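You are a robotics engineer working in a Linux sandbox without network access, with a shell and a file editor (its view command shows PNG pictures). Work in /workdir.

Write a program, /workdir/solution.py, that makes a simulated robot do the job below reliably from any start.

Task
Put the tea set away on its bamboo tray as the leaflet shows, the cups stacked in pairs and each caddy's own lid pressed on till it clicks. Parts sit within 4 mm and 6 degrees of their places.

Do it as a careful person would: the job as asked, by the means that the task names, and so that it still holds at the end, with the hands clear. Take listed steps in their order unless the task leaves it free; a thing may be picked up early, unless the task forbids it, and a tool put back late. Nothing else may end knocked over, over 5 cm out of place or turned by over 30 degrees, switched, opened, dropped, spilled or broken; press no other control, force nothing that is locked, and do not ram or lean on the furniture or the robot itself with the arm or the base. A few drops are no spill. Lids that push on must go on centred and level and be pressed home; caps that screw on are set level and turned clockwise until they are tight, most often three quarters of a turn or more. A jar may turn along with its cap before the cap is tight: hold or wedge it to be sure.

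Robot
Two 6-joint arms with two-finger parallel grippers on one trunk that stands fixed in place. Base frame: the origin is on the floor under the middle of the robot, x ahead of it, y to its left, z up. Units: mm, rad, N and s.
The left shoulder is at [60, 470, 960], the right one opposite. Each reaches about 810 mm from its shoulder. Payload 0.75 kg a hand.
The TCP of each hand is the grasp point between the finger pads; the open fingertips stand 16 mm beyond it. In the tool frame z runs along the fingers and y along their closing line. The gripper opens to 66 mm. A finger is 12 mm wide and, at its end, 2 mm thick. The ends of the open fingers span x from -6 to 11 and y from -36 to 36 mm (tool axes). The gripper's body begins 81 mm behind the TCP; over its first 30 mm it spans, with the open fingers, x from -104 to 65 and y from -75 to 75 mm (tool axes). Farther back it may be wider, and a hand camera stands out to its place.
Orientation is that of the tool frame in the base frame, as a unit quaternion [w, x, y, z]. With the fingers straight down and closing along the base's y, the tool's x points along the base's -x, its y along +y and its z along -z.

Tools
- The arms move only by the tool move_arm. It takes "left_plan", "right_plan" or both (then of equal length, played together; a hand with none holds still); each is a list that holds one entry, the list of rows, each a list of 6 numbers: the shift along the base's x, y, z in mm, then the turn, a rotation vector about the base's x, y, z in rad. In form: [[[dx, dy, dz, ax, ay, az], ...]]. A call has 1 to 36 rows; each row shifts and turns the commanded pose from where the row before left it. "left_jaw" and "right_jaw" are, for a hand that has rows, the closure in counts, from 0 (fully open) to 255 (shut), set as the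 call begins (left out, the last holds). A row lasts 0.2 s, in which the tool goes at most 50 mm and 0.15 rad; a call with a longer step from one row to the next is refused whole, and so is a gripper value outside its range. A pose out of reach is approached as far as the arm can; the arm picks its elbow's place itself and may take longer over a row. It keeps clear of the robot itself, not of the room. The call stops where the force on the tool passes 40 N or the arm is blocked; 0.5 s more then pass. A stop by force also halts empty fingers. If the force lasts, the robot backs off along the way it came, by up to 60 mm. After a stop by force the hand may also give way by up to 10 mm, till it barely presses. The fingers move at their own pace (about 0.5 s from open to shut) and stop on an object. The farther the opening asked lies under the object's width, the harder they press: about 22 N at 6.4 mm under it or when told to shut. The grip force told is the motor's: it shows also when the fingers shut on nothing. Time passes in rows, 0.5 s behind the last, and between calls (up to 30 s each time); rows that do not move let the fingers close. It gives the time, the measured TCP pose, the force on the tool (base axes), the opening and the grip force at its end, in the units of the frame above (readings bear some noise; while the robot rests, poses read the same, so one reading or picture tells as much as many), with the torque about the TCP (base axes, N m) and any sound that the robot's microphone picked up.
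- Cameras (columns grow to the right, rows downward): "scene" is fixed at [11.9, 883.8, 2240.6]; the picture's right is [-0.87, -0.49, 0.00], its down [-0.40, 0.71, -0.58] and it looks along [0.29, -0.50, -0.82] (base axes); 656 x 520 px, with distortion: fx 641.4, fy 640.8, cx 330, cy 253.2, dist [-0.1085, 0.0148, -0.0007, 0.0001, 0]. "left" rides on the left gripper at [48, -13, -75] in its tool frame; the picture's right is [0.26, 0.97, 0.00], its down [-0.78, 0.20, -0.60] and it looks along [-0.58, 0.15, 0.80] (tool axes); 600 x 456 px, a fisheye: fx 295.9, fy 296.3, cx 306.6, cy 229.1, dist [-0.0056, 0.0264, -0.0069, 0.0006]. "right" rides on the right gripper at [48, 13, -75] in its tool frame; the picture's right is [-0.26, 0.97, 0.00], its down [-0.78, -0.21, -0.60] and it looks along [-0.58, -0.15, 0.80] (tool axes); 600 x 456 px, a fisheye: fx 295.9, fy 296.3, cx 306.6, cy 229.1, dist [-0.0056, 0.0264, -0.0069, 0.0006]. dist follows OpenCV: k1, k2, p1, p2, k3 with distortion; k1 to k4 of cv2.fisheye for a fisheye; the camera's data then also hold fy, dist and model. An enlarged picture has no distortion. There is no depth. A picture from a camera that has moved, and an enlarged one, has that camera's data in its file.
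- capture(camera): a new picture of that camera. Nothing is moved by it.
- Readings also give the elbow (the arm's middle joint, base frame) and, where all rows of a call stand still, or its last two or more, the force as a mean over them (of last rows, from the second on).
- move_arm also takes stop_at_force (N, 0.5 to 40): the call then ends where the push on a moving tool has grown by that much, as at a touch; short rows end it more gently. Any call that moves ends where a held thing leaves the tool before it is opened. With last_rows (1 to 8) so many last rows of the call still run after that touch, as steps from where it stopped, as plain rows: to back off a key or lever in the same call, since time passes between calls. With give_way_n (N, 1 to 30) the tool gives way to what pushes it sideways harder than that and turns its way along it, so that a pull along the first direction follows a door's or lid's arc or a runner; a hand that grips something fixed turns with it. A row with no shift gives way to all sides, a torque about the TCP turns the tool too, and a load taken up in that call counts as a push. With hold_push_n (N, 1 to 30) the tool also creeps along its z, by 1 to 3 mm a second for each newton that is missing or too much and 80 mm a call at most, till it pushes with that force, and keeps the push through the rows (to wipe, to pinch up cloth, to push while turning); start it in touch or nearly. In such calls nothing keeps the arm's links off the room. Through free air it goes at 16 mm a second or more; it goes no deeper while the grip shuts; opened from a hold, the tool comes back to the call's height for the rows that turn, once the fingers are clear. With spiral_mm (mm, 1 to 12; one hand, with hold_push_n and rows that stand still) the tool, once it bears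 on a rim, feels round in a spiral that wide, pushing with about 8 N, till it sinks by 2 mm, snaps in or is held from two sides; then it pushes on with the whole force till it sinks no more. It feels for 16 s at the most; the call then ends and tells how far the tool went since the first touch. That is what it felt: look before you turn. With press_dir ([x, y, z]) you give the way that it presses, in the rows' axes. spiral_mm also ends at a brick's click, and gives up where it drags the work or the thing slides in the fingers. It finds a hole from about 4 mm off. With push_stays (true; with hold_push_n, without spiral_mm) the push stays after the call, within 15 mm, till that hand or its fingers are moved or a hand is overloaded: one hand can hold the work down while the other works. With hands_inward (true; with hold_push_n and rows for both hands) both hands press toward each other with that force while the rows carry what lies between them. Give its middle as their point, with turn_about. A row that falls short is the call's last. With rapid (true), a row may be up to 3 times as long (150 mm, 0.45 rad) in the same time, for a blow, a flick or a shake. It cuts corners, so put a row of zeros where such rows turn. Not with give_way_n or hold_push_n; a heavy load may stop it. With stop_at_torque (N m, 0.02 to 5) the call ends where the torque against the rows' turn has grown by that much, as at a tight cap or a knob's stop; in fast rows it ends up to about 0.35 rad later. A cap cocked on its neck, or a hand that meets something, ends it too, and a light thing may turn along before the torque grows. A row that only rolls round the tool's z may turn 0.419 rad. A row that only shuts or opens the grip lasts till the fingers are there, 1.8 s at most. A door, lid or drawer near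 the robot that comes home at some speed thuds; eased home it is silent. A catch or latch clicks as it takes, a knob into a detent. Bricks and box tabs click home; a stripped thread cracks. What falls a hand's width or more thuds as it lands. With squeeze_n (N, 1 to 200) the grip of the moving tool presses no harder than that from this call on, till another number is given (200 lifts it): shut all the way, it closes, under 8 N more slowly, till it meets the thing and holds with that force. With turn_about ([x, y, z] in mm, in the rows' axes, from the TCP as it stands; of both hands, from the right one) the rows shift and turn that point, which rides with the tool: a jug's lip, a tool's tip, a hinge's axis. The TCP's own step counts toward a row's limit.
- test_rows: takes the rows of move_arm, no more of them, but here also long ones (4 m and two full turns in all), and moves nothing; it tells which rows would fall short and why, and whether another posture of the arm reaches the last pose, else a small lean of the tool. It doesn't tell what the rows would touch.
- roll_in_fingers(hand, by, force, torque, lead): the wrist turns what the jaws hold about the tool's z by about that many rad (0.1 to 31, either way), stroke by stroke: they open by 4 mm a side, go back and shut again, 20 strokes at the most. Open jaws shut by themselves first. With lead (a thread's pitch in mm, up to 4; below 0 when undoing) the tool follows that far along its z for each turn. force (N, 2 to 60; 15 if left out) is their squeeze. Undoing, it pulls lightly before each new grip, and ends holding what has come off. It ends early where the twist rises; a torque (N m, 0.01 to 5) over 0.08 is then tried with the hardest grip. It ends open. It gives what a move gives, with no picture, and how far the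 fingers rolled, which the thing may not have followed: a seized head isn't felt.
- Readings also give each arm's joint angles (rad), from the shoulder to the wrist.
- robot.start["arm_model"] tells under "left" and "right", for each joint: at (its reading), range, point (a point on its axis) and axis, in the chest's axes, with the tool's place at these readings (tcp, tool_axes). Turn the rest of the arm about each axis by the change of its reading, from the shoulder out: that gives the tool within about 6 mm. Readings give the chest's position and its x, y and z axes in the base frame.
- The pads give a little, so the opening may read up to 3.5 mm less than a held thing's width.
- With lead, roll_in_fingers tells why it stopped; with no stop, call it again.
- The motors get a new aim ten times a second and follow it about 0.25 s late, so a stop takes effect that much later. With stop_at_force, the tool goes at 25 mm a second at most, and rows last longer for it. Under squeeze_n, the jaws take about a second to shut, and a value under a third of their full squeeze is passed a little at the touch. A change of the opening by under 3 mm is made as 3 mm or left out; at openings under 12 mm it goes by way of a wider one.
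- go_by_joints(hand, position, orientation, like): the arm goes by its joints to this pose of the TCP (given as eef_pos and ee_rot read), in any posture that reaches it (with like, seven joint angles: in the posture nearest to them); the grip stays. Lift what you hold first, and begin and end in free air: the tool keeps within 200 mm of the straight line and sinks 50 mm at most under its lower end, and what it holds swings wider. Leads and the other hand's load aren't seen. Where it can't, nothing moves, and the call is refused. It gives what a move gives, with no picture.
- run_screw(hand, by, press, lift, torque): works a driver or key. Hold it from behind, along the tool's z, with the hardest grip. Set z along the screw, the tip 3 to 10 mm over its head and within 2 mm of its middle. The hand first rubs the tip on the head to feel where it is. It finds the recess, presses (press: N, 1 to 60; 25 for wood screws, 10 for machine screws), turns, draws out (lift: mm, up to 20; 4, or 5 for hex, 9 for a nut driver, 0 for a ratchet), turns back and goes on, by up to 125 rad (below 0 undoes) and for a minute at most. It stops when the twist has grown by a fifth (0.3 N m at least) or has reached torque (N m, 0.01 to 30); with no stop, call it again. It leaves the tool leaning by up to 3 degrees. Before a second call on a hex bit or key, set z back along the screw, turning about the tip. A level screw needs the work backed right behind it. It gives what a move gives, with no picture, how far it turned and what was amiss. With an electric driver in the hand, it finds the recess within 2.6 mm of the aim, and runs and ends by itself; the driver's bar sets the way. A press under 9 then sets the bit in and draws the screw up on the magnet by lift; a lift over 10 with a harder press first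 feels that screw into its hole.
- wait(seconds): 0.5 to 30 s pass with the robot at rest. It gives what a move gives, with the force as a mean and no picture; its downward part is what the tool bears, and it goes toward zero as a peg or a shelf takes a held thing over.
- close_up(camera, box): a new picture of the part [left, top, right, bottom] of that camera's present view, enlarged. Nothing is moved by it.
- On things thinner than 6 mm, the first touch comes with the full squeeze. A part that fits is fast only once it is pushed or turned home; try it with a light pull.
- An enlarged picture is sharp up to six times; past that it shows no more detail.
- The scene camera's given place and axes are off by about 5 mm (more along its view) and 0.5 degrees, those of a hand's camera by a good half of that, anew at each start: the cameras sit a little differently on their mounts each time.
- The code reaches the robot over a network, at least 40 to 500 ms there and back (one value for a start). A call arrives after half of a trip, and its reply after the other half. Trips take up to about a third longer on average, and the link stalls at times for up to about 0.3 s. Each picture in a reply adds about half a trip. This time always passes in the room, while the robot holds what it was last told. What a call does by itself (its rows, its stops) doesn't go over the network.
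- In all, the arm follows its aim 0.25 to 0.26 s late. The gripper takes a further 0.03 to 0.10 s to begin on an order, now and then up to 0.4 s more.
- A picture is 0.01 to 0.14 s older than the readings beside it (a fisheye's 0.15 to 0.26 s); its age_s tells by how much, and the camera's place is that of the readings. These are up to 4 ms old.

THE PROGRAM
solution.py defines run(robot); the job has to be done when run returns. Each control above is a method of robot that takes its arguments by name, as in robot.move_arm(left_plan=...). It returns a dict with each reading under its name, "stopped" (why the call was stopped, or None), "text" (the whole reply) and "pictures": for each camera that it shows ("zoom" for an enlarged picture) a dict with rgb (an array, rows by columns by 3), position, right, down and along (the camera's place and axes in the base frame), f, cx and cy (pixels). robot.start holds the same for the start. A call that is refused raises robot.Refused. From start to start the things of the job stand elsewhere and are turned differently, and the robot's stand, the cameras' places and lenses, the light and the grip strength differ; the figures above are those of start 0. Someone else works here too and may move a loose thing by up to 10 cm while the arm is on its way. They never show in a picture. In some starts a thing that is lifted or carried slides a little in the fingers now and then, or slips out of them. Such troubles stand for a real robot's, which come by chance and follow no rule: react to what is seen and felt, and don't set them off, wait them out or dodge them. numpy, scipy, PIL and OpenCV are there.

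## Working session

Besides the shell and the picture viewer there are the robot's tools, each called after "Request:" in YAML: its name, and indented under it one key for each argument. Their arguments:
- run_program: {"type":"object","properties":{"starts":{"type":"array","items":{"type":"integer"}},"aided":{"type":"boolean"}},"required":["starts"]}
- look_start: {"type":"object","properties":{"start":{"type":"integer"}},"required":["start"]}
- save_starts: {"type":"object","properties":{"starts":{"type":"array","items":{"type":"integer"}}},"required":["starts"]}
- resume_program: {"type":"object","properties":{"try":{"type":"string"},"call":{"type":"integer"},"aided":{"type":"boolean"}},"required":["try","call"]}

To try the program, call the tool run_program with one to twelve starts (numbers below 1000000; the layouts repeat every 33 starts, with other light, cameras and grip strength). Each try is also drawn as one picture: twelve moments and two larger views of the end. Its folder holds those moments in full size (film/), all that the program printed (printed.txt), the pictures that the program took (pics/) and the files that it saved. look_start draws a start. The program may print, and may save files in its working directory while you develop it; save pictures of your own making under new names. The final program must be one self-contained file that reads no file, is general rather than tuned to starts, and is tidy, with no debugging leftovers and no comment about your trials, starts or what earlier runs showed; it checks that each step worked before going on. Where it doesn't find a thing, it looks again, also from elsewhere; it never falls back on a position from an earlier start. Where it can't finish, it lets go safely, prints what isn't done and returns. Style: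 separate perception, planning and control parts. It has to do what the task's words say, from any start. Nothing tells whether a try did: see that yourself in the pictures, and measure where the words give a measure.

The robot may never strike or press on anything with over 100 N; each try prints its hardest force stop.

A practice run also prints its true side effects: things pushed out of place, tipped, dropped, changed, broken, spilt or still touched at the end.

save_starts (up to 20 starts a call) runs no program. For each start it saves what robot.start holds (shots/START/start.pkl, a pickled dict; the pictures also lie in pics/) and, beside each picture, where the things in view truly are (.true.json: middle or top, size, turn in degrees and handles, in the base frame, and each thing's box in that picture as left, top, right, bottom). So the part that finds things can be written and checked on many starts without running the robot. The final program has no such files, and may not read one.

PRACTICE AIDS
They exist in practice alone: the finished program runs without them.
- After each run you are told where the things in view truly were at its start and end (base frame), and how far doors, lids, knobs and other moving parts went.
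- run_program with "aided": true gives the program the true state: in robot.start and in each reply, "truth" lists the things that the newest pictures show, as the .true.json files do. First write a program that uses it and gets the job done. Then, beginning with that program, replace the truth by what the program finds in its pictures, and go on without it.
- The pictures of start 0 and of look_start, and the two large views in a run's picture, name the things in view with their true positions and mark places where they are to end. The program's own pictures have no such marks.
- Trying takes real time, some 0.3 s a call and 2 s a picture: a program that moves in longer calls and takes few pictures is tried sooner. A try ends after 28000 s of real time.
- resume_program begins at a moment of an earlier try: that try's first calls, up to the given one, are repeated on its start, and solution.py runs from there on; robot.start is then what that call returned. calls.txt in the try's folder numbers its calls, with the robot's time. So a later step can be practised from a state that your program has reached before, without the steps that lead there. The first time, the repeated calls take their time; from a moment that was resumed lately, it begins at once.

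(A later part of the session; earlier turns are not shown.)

View /workdir/runs/030_start100/film.png

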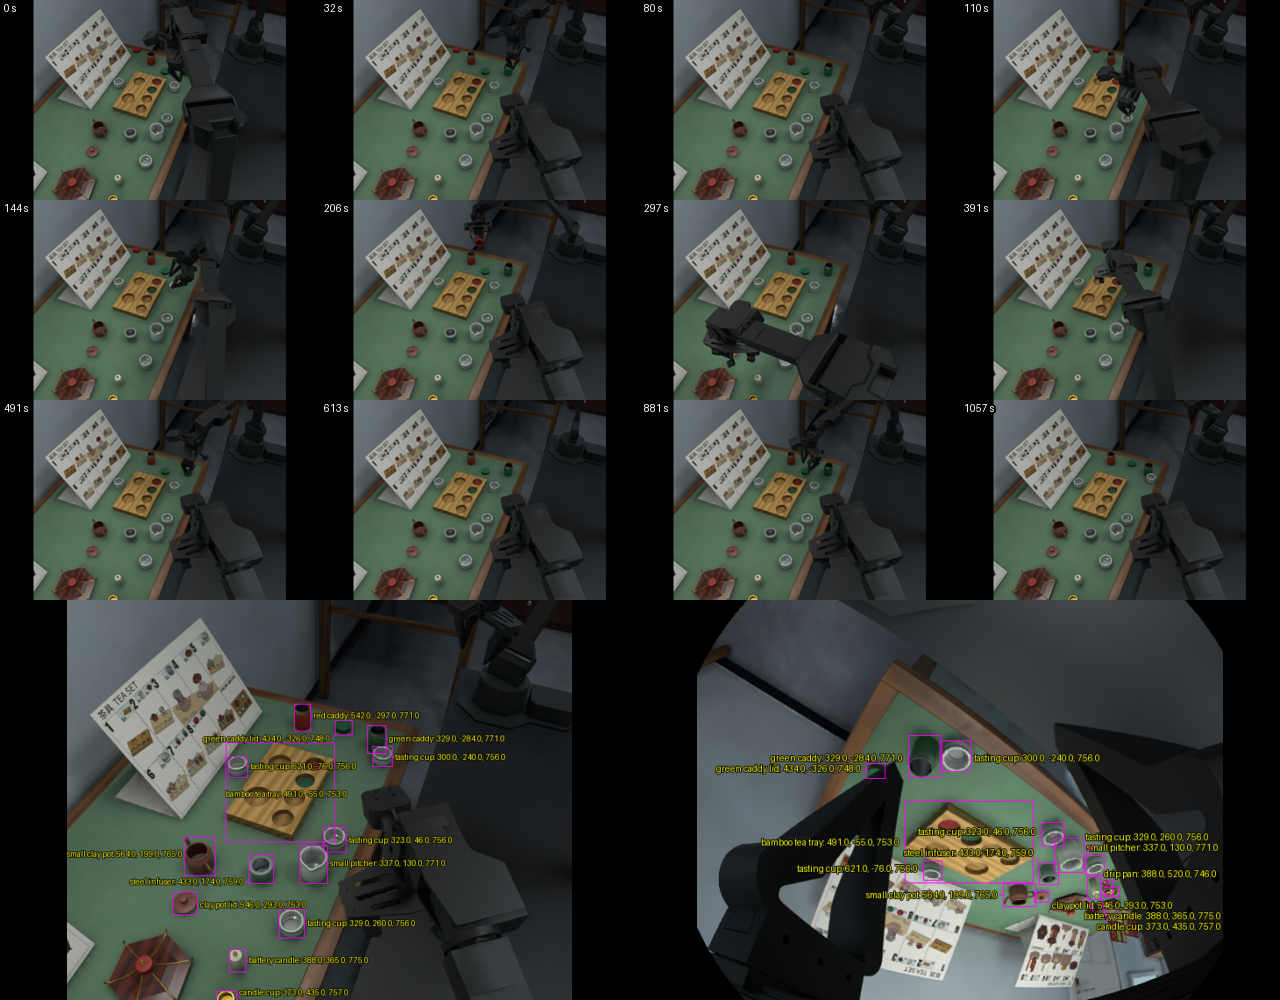

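```bash
cd /workdir && ls && wc -l src/* && cat mk.sh
```

```text
bak
dev
mk.sh
pics
runs
shots
solution.py
src
start0
view
   107 src/00_head.py
   303 src/10_shapes.py
   121 src/15_kin.py
   270 src/20_vision.py
    99 src/25_find.py
   120 src/26_parts.py
    65 src/27_clutter.py
    36 src/28_obstacles.py
    49 src/28_strays.py
   156 src/29_world.py
    76 src/30_plan.py
   290 src/32_grasp.py
    85 src/34_route.py
   165 src/40_control.py
   532 src/50_task.py
  2474 total
#!/bin/sh
# ./mk.sh = clean build (note() lines stripped); ./mk.sh h [xN] = with dev harness
cd /workdir; python - "$@" <<'PY'
import glob,sys,re
parts=[open(f).read().strip('\n') for f in sorted(glob.glob('src/*.py'))]+[open('dev/%s.py'%a).read().strip('\n') for a in sys.argv[1:]]
text='\n\n\n'.join(parts)+'\n'
if len(sys.argv)==1: text=re.sub(r'(?m)^ *note\(.*\n','',text)
open('solution.py','w').write(text)
PY
python -c "import ast;ast.parse(open('solution.py').read())"
```

```bash
cd /workdir && cat src/50_task*
```

```text
class GivenUp(Exception):
    """The job cannot go on."""


class Mishap(Exception):
    """Something is not where or how it should be."""


MOST_MISHAPS = 16
PRESS_FORCES = (6, 10, 14, 18, 22, 26, 30, 34)
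FINGER_STANDOFF = 4.0   # how far the fingertip stays from a wall that the finger pulls on, less what the arm gives
OUTWARD_DRIFT = 0.3     # how far the soft arm strays from its shoulder while it lowers a part
STRANGE = 500           # so many square mm of something unknown beside a part or a free spot call for a new look


class Job:
    """Looks, plans and moves in turn; after a mishap it takes stock and goes on from what it finds."""

    def __init__(self, robot):
        self.arms = {hand: Arm(robot, hand) for hand in HANDS}
        self.models = {hand: arm.model for hand, arm in self.arms.items()}
        self.calibration = Calibration(self.models)
        self.random = np.random.default_rng(0)
        self.world = World()
        self.doubted = set()    # the parts for whose sake stock has been taken again

    # Getting about

    def travel(self, arm, end, **options):
        """Moves the hand, and the part that it holds, over everything to a pose."""
        balls = np.vstack([hand_balls(arm.hand, WIDEST), *([part_balls(arm.load)] if arm.load else [])])
        obstacles = Obstacles([]) if self.world.tray is None else self.world.obstacles()
        arm.move(plan_route(arm.model, arm.tool, end, balls, obstacles), 35 if arm.load else 45, **options)

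    def park(self, arm):
        if np.linalg.norm(arm.parked_pose()[:3, 3] - arm.tool[:3, 3]) > 40:
            self.travel(arm, arm.parked_pose(), opening=WIDEST)

    def take(self, hand):
        """The arm of this hand, with the other one out of its way."""
        self.park(self.arms[HANDS[hand == "left"]])
        return self.arms[hand]

    # Taking stock

    def sight_tray(self, picture):
        """Adds the picture to the calibration if it shows the tray well."""
        calibration, hand = self.calibration, picture.model.hand
        if hand in [sighting[0] for sighting in calibration.sightings]:
            doubt = 2 * calibration.doubt(hand, picture.q) + spread(2, 0.6 * DEG)
            fit = fit_pose(picture, [Body(TRAY, calibration.tray)], [], doubt)
        else:
            fit = find_tray(picture, self.world)
        if fit.support > 0.72 and fit.count > 200:
            calibration.add(picture, fit)
            picture.place()
            return True
        return False

    def calibrate(self, hand):
        """Looks over one side of the table and calibrates that arm on the tray. Returns the pictures."""
        arm, pictures, sightings = self.take(hand), [], 0
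        for random in (None, self.random, self.random):
            for tool in lookouts(hand, random) if not sightings else ():
                arm.move([tool], 45)
                pictures.append(arm.look())
                sightings += self.sight_tray(pictures[-1])
        if not sightings:
            raise GivenUp("the tray was not found")
        for _ in range(7):
            tool = telling_view(self.calibration, pictures[-1], self.random)
            if tool is not None:
                arm.move([tool], 45)
                pictures.append(arm.look())
                self.sight_tray(pictures[-1])
        return pictures

    def look_around(self, everywhere):
        """Pictures of the tray from both hands, and of the whole table if asked."""
        pictures = []
        for hand in sorted(HANDS, key=lambda hand: -self.arms[hand].tool[0, 3]):
            arm = self.take(hand)
            for tool in tray_views(arm.model, self.world, self.random) + lookouts(hand, self.random) * everywhere:
                self.travel(arm, tool, opening=WIDEST)
                pictures.append(arm.look())
        return pictures

    def review_tray(self, everywhere):
        """Finds the tray and what is seated on it anew. Returns the pictures."""
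        world = self.world
        for _ in range(3):
            pictures = self.look_around(everywhere)
            aligned = align_on_tray(pictures, world)
            if len(aligned) > 1:
                review_seats(aligned, world)
                return pictures
            fits = [find_tray(picture, world) for picture in pictures]
            fit = max(fits, key=lambda fit: fit.support * (fit.count > 200))
            if fit.support > 0.42:
                world.tray = levelled(fit.pose)
        raise GivenUp("the tray was not found again")

    def identify(self, place, pictures):
        """Looks at a place from close by and notes the missing part that lies there, if any."""
        world = self.world
        world.taken = [Body(STRANGER, make_pose(place - 30 * UP))]
        for hand in sorted(HANDS, key=lambda hand: -self.arms[hand].tool[0, 3]):
            for tool in close_views(self.models[hand], place, world.obstacles(), self.random):
                self.travel(self.take(hand), tool, opening=WIDEST)
                pictures.append(self.arms[hand].look())
        shapes, world.taken = dict.fromkeys(PARTS[name] for name in world.missing()), []
        candidates = [find_stray(pictures, shape, place, world.bodies()) for shape in shapes]
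        body, evidence, _ = max(candidates, key=lambda candidate: candidate[1])
        note("stray", pictures, [body], world.bodies(), place.round(), middle_of(body).round(), body.pose[:3, 2].round(2), evidence, _)
        if evidence > 70:
            world.enter(body)

    def find_strays(self, pictures, before):
        """Searches for the parts that no longer stand where they stood before; they may have fallen anywhere."""
        world = self.world
        moved = [body for body in world.loose.values() if not any(
            old.shape is body.shape and np.linalg.norm(old.position - body.position) < 8 for old in before)]
        world.loose = {name: body for name, body in world.loose.items() if body not in moved}
        if not world.missing():
            return
        shapes = [PARTS[name] for name in world.missing()]
        seats = [Body(PARTS[name], world.tray @ world.seat(name)) for name in world.open_seats()]
        likely = [body for body in before + seats if body.shape in shapes]
        odd = odd_places(pictures, world.bodies(), world.first_clutter)
        for place in [*map(middle_of, moved), *odd, *map(middle_of, likely)]:
            explained = any(np.linalg.norm(middle_of(body) - place) <= 30 for body in world.loose.values())
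            if world.missing() and not explained:
                self.identify(place, pictures)

    def take_stock(self):
        """Finds the tray, the loose parts and the clutter, and looks again from elsewhere while parts are missing."""
        world, before = self.world, [body for body in self.world.loose.values() if stands(body)]
        if world.tray is None:
            pictures = [picture for hand in HANDS[::-1] for picture in self.calibrate(hand)]
            for picture in pictures:
                picture.place()
            world.tray = world.first_tray = self.calibration.tray
        else:
            pictures = self.review_tray(everywhere=True)
        for again in (True, True, False):
            wanted = [name for name in PARTS if name not in world.seated]
            world.loose, world.taken = find_parts(pictures, wanted, world.on_tray()), []
            world.clutter = Clutter(pictures, world.bodies())
            if world.first_clutter:
                self.find_strays(pictures, before)
                world.clutter = Clutter(pictures, world.bodies())
            note("stock", pictures, world.bodies(), world.missing())
            if not world.missing() or not again:
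                break
            pictures += self.review_tray(everywhere=True)
        world.first_clutter = world.first_clutter or world.clutter
        world.clicked -= set(world.loose)

    # Looking closely

    def locate(self, arm, body, doubt):
        """The loose part as a new picture shows it."""
        picture, others = arm.look(), self.world.bodies(body.name)
        fit = fit_loose(picture, body, others, doubt)
        found = body.at(levelled(fit.pose, fit.pose[2, 3])) if stands(body) else out_of_table(body.at(fit.pose))
        strange = strange_area(picture, found.position, 70, [found, *others], self.world.clutter)
        note("locate", picture, [body.at(fit.pose)], others, fit, difference(found.pose, body.pose), strange)
        confirmed = body.name in self.doubted
        if fit.support < (0.33 if stands(body) and not confirmed else 0.22):
            self.doubted.add(body.name)
            raise Mishap(f"the {body.name} is not where it was")
        if strange > STRANGE and not confirmed:
            self.doubted.add(body.name)
            raise Mishap(f"something new stands beside the {body.name}")
        return found

    def check_load(self, arm, picture):
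        """Measures how the held part sits in the fingers. Returns by how much it has moved there."""
        if not arm.holds():
            raise Mishap(f"the {arm.load.name} is not in the fingers")
        load, fit = arm.load, fit_held(picture, arm.load, self.world.bodies())
        note("in hand", picture, [load.at(fit.pose)], self.world.bodies(), fit, difference(fit.pose, picture.tool @ load.pose))
        if fit.support < (0.28 if tilt_of(fit.pose) < 30 * DEG else 0.2):
            raise Mishap(f"the {load.name} has shifted in the fingers")
        arm.load = load.at(inverse(picture.tool) @ fit.pose)
        return np.linalg.norm(difference(arm.load.pose, load.pose) * [1, 1, 1, 20, 20, 20])

    def check_tray(self, arm, picture):
        """The tray's pose as this picture has it."""
        world = self.world
        others = [*world.loose.values(), *([arm.load.moved(picture.tool)] if arm.load else [])]
        doubt = 2 * self.calibration.doubt(arm.hand, picture.q) + spread((1.5, 1.5, 0.3), (0.001, 0.001, 0.01))
        fit = fit_pose(picture, world.on_tray(), others, doubt)
        note("tray", picture, world.on_tray(fit.pose), others, fit, difference(fit.pose, world.tray))
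        if fit.support < 0.3:
            raise Mishap("the tray is not where it was")
        world.tray = levelled(fit.pose)
        return fit.pose

    def check_base(self, arm, picture, tray, name):
        """Measures where the mouth of a seated part is; it has some play in its seat."""
        world = self.world
        others = [body for body in world.on_tray(tray) if body.name != name] + [arm.load.moved(picture.tool)]
        poses = world.seated[name], make_pose(world.seat(name)[:3, 3], world.seated[name][:3, :3])
        fit = fit_either(picture, [(Body(PARTS[name], tray @ pose), standing(1)) for pose in poses], others)
        note("base", picture, [Body(PARTS[name], fit.pose, name)], others, fit, difference(inverse(tray) @ fit.pose, poses[0])[:3].round(1))
        if fit.support > 0.35 and fit.count > 40:
            world.settle(name, inverse(tray) @ fit.pose)

    def check_seat(self, arm, name):
        """Whether a new picture shows the part in its seat. Its place is noted either way."""
        world, picture = self.world, arm.look()
        tray, seat = self.check_tray(arm, picture), world.seat(name)
        others = [body for body in world.on_tray(tray) if body.name != name]
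        fit = fit_seated(picture, Body(PARTS[name], tray @ world.seated.pop(name), name), others)
        found = inverse(tray) @ fit.pose
        note("seated", picture, [Body(PARTS[name], fit.pose, name)], others, fit, difference(found, seat), tilt_of(found) / DEG)
        if fit.support < 0.33:
            raise Mishap(f"the {name} does not show in its seat")
        if name in world.clicked or sits_right(name, found, seat):
            world.settle(name, found)
        else:
            world.loose[name] = Body(PARTS[name], fit.pose, name)
        return name in world.seated

    # Handling

    def pick(self, name, transfer):
        """Grasps a part and lifts it. Returns whether it is held as the transfer was planned."""
        arm, planned, shape = self.take(transfer.hand), self.world.loose[name], transfer.shape

        def grasp(body, height):
            return backed(body.pose @ transfer.grasp, height)

        view = viewing_pose(arm.model, planned, grasp(planned, 0), self.world.obstacles())
        self.travel(arm, view, opening=shape.grip[2])
        self.world.loose[name] = body = self.locate(arm, planned, 5)
        change = difference(body.pose, planned.pose)
        if np.hypot(*change[:2]) > 8 or np.linalg.norm(change[3:]) > 8 * DEG:
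            return False
        over = top_of(body) - apply(grasp(body, 0), FINGERTIP)[2] + 8
        if abs(lean_of(arm.tool) - lean_of(grasp(body, 0))) > 15 * DEG:
            self.travel(arm, grasp(body, over + 15))
        arm.move([grasp(body, over)], 15)
        arm.settle(grasp(body, over), aside=1.2, height=3)
        body = self.locate(arm, body, 2)
        arm.move([grasp(body, 2)], 8)
        arm.settle(grasp(body, 0), aside=1.0, height=1.0)
        note("grasp", arm, difference(arm.tool, grasp(body, 0)))
        arm.grip(Body(shape, body.pose, name))
        note("closed", arm.opening, arm.reply[arm.hand + "_grasp_force"])
        del self.world.loose[name]
        if not arm.holds():
            raise Mishap(f"the fingers did not close on the {name}")
        arm.rise(25 if body.position[2] < TABLE_Z + 5 else 40)
        if self.check_load(arm, arm.look()) > 7:
            self.set_aside(arm)
        return arm.load is not None

    def lower(self, arm, goal, allowed):
        """Lowers the held part to the goal, bearing down lightly if it stays short by more than is allowed."""
        arm.move([lifted(arm.tool_for(goal), -0.5)], 5, free=False)
        note("lowered", arm, difference(arm.held.pose, goal))
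        for force in (2, 4, 6):
            if difference(arm.held.pose, goal)[2] > allowed:
                arm.bear_down(force, apply(arm.tool, arm.load.position), arm.q)
                note("borne", arm, force, difference(arm.held.pose, goal))
        arm.relax()

    def let_go(self, arm):
        """Opens the fingers and lifts them clear of the part, to where the camera sees it."""
        body, arm.load = arm.held, None
        arm.set_opening(body.shape.grip[1] + RELEASE)
        arm.rise(max(top_of(body) - apply(arm.tool, FINGERTIP)[2], 0) + 25)
        if not -25 * DEG < lean_of(arm.tool) < 27 * DEG:
            self.world.taken.append(body)
            self.travel(arm, viewing_pose(arm.model, body, arm.tool, self.world.obstacles()))
            self.world.taken.remove(body)

    def put_down(self, arm, goal, careful=True):
        """Sets the held part on the table. Returns False if the spot turns out not to be free."""
        world = self.world
        if np.linalg.norm(difference(goal, arm.held.pose) * [1, 1, 0, 60, 60, 60]) > 15:
            self.travel(arm, lifted(arm.tool_for(goal), 65))
            picture = arm.look()
            known = [arm.load.moved(picture.tool), *world.bodies()]
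            strange = strange_area(picture, middle_of(arm.load.at(goal)), 50, known, world.clutter)
            note("spot", picture, known[:1], known[1:], strange)
            if strange > STRANGE and len(world.taken) < 3:
                world.taken.append(Body(STRANGER, levelled(goal)))
                return False
            if careful:
                self.check_load(arm, picture)
        arm.move([lifted(arm.tool_for(goal), 12)], 12)
        if careful:
            self.check_load(arm, arm.look())
        self.lower(arm, lifted(goal, -0.5), 2.5)
        pose = arm.held.pose
        body = Body(PARTS[arm.load.name], levelled(pose) if tilt_of(goal) < LID_TILT + DEG else pose, arm.load.name)
        self.let_go(arm)
        if careful:
            world.loose[body.name] = self.locate(arm, body, 2 if tilt_of(goal) < DEG else 5)
        return True

    def set_aside(self, arm, careful=True):
        """Sets the held part down on the nearest free spot."""
        while arm.load:
            goal = plan_set_down(arm.model, arm.load, arm.tool, self.world.obstacles())
            note("aside", arm.load.name, None if goal is None else goal[:3, 3].round())
            if goal is None:
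                raise GivenUp(f"there is no room to set the {arm.load.name} down")
            self.put_down(arm, goal, careful)

    def aim(self, arm, turn):
        """The pose at which the held part belongs, from a picture that shows it together with its seat."""
        world, picture, name = self.world, arm.look(), arm.load.name
        self.check_load(arm, picture)
        tray = self.check_tray(arm, picture)
        if SEATS[name].base:
            self.check_base(arm, picture, tray, SEATS[name].base)
        else:
            tray = fit_recess(picture, name, tray, [*world.on_tray(tray)[1:], arm.load.moved(picture.tool)])
        goal = tray @ world.seat(name) @ turn
        tool, balls = arm.tool_for(goal), hand_balls(arm.hand, PARTS[name].grip[1])
        note("aim", arm.model.leeway(tool), room(Obstacles(world.on_tray(tray)), tool, balls))
        if arm.model.leeway(tool) < -0.04 or room(Obstacles(world.on_tray(tray)), tool, balls) < -3.5:
            raise Mishap(f"the {name} has shifted too far to reach its seat")
        return goal

    def is_home(self, arm, goal):
        """Whether a new picture shows the held part level and all the way down; it may have swung in the fingers."""
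        self.check_load(arm, arm.look())
        pose = arm.held.pose
        note("home", difference(pose, goal), tilt_of(pose) / DEG)
        seat = SEATS[arm.load.name]
        return tilt_of(pose) < 4.5 * DEG and difference(pose, goal)[2] < max(4.5, seat.depth / 4) + seat.pressed

    def insert(self, arm, turn):
        """Lowers the held part into its seat; where it meets the rim or sticks, lifts it and aims anew."""
        name, seat = arm.load.name, SEATS[arm.load.name]
        for attempt in range(10):
            goal = self.aim(arm, turn)
            aside = (attempt > 3) * np.array([np.cos(2.4 * attempt), np.sin(2.4 * attempt), 0])
            inward = about_z(bearing(arm.hand, goal[:3, 3])) @ [-OUTWARD_DRIFT, 0, 0]
            mouth = make_pose(aside + inward + seat.depth * UP) @ goal
            gap = 3 if attempt else 12
            arm.move([lifted(arm.tool_for(mouth), gap + 1)], 6)
            arm.settle(lifted(mouth, gap), arm.load.pose, 0.5 if attempt else 1.0, 1.5 if attempt else 2.5)
            miss = difference(arm.held.pose, lifted(mouth, gap))
            note("hover", arm, miss)
            if miss[2] > 5:
                raise Mishap(f"something is in the way of the {name}")
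            if attempt:
                arm.move([lifted(arm.tool_for(mouth), -6)], 3, free=False)
                miss = difference(arm.held.pose, mouth)
                note("entered", arm, miss)
                if miss[2] < -2.5:
                    self.lower(arm, goal, 2.5 + seat.pressed)
                    if self.is_home(arm, goal):
                        return
                arm.move([lifted(arm.tool, 14 - difference(arm.held.pose, mouth)[2])], 5, free=False)
        raise Mishap(f"the {name} does not go into its seat")

    def put_in(self, arm, goal):
        """Sets the held part in its seat and checks that it sits there."""
        name, seat = arm.load.name, SEATS[arm.load.name]
        yaw = 0 if seat.shape.directed else yaw_of(goal) - yaw_of(self.world.tray @ self.world.seat(name))
        turn = upright(0, 0, 0, yaw)
        self.travel(arm, lifted(arm.tool_for(goal), seat.depth + 30))
        arm.heard = ""
        self.insert(arm, turn)
        self.let_go(arm)
        self.world.seated[name] = self.world.seat(name) @ turn
        if seat.pressed and "snap" in arm.heard:
            self.world.clicked.add(name)
        self.check_seat(arm, name)

    def press(self, name):
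        """Presses on the middle of a lid with the shut fingertips, harder and harder, till it clicks."""
        world = self.world
        hand, tool = pressing_pose(self.models, apply(world.tray @ world.seated[name], UP * PARTS[name].height))
        if hand is None:
            raise GivenUp(f"no hand can press the {name}")
        arm, tip = self.take(hand), make_pose(FINGERTIP)
        self.travel(arm, lifted(tool, 30), opening=50)
        if not self.check_seat(arm, name):
            return
        top = apply(self.check_tray(arm, arm.look()) @ world.seated[name], UP * PARTS[name].height)
        touch = make_pose(top, tool[:3, :3])
        arm.move([lifted(touch @ inverse(tip), 9)], 5, opening=0)
        arm.settle(lifted(touch, 8), tip, 1.0)
        arm.move([lifted(touch @ inverse(tip), -2)], 3, free=False)
        rest, point, arm.heard = arm.q, apply(arm.tool, FINGERTIP), ""
        for force in PRESS_FORCES:
            arm.bear_down(force, point, rest)
            gone = apply(arm.tool, FINGERTIP) - top
            note("press", arm, force, gone.round(1), arm.reply[hand + "_wrist_force"])
            if "snap" in arm.heard or np.hypot(*gone[:2]) > 8:
                break
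        if "snap" in arm.heard:
            world.clicked.add(name)
        arm.relax()
        arm.rise(35)
        arm.set_opening(50)
        self.check_seat(arm, name)

    def pull_tray(self, hand, length):
        """Draws the tray toward a shoulder with the shut fingertips in one of its recesses."""
        world, arm, tip = self.world, self.take(hand), make_pose(FINGERTIP)
        _, tool = pressing_pose({hand: arm.model}, pull_on(world.tray, hand)[0])
        if tool is None:
            return
        self.travel(arm, lifted(tool, 65), opening=WIDEST)
        middle, radius, way = pull_on(self.check_tray(arm, arm.look()), hand)

        def fingertip(along, up=0):
            return make_pose(middle + along * way + up * UP, tool[:3, :3])

        arm.move([fingertip(0, 30) @ inverse(tip)], 15, opening=0)
        arm.move([fingertip(0, 2) @ inverse(tip)], 6)
        arm.settle(fingertip(0), tip, 1.5, 1.5)
        arm.move([fingertip(radius - FINGER_STANDOFF + length) @ inverse(tip)], 4, free=False)
        note("pulled", arm, difference(arm.tool @ tip, fingertip(radius - FINGER_STANDOFF + length)), arm.reply[hand + "_wrist_force"])
        arm.move([fingertip(length + 5) @ inverse(tip)], 6, free=False)
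        arm.rise(50)
        world.tray = pulled(world.tray, hand, length)
        self.review_tray(everywhere=False)
        note("drawn", difference(world.tray, world.first_tray))

    # The job

    def carry_out(self, name, transfer):
        """Carries out a transfer; where none was found, clears a neighbour of the part away instead."""
        if transfer.hand is None:
            neighbour, transfer = plan_clearing(self.models, self.world, self.world.loose[name])
            if neighbour is None:
                raise GivenUp(f"no hand can bring the {name} to its place")
            name = neighbour
        note("plan", name, transfer)
        arm = self.arms[transfer.hand]
        if not self.pick(name, transfer):
            return
        if transfer.to_seat:
            self.put_in(arm, transfer.goal)
        elif not self.put_down(arm, transfer.goal):
            self.set_aside(arm)

    def stand_up(self):
        """Stands the parts that have toppled or stick askew somewhere on the table, the highest first."""
        for _ in range(10):
            toppled = [body for body in self.world.loose.values() if not stands(body)]
            if not toppled:
                return
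            body = max(toppled, key=top_of)
            self.carry_out(body.name, plan_righting(self.models, self.world, body))
        raise GivenUp("a toppled part could not be stood up")

    def make_room(self):
        """Moves the parts that no hand would get at once the tray fills up."""
        for _ in range(4):
            name, transfer = plan_rescue(self.models, self.world)
            if name is None:
                return
            self.carry_out(name, transfer)

    def put_away(self, name):
        world = self.world
        for _ in range(12):
            if name not in world.seated:
                if all(body.shape is not PARTS[name] for body in world.loose.values()):
                    raise GivenUp(f"the {name} was not found")
                self.carry_out(name, choose_transfer(self.models, world, name))
            elif world.undone([name]):
                self.press(name)
            if not world.undone([name]):
                return
        raise GivenUp(f"the {name} could not be seated")

    def free_hands(self):
        """Sets down what is still held, opens the fingers and raises the hands."""
        for arm in self.arms.values():
            if arm.tool[2, 3] < TABLE_Z + 150 or arm.load:
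                arm.relax()
                if arm.load and not arm.holds():
                    shape, arm.load = arm.load.shape, None
                    arm.set_opening(max(shape.grip[2], arm.opening))
                arm.rise(45)
                self.set_aside(arm, careful=False)

    def work(self):
        for mishaps in range(MOST_MISHAPS):
            try:
                if mishaps:
                    self.free_hands()
                self.take_stock()
                self.stand_up()
                for pull in plan_pulls(self.models, self.world):
                    self.pull_tray(*pull)
                self.make_room()
                for step in STEPS:
                    for name in step_order(self.models, self.world, self.world.undone(step)):
                        self.put_away(name)
                self.review_tray(everywhere=False)
                if not self.world.undone():
                    return
            except (Mishap, Stopped) as trouble:
                print(f"Taking stock again: {trouble}")
                note("mishap", str(trouble))
        raise GivenUp("too much went wrong")

    def withdraw(self):
        """Leaves nothing in the fingers and takes both hands out of the way."""
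        for _ in range(3):
            try:
                self.free_hands()
                for arm in self.arms.values():
                    self.park(arm)
                return
            except (Mishap, Stopped, GivenUp) as trouble:
                print(f"While withdrawing: {trouble}")


def run(robot):
    job = Job(robot)
    try:
        job.work()
    except Exception as reason:     # whatever it is, the hands still let go and the rest is told
        print(f"Giving up: {reason!r}")
        note("gave up", __import__("traceback").format_exc())
    job.withdraw()
    undone = job.world.undone()
    print(f"Not done: {', '.join(undone)}" if undone else "The tea set is put away.")
```

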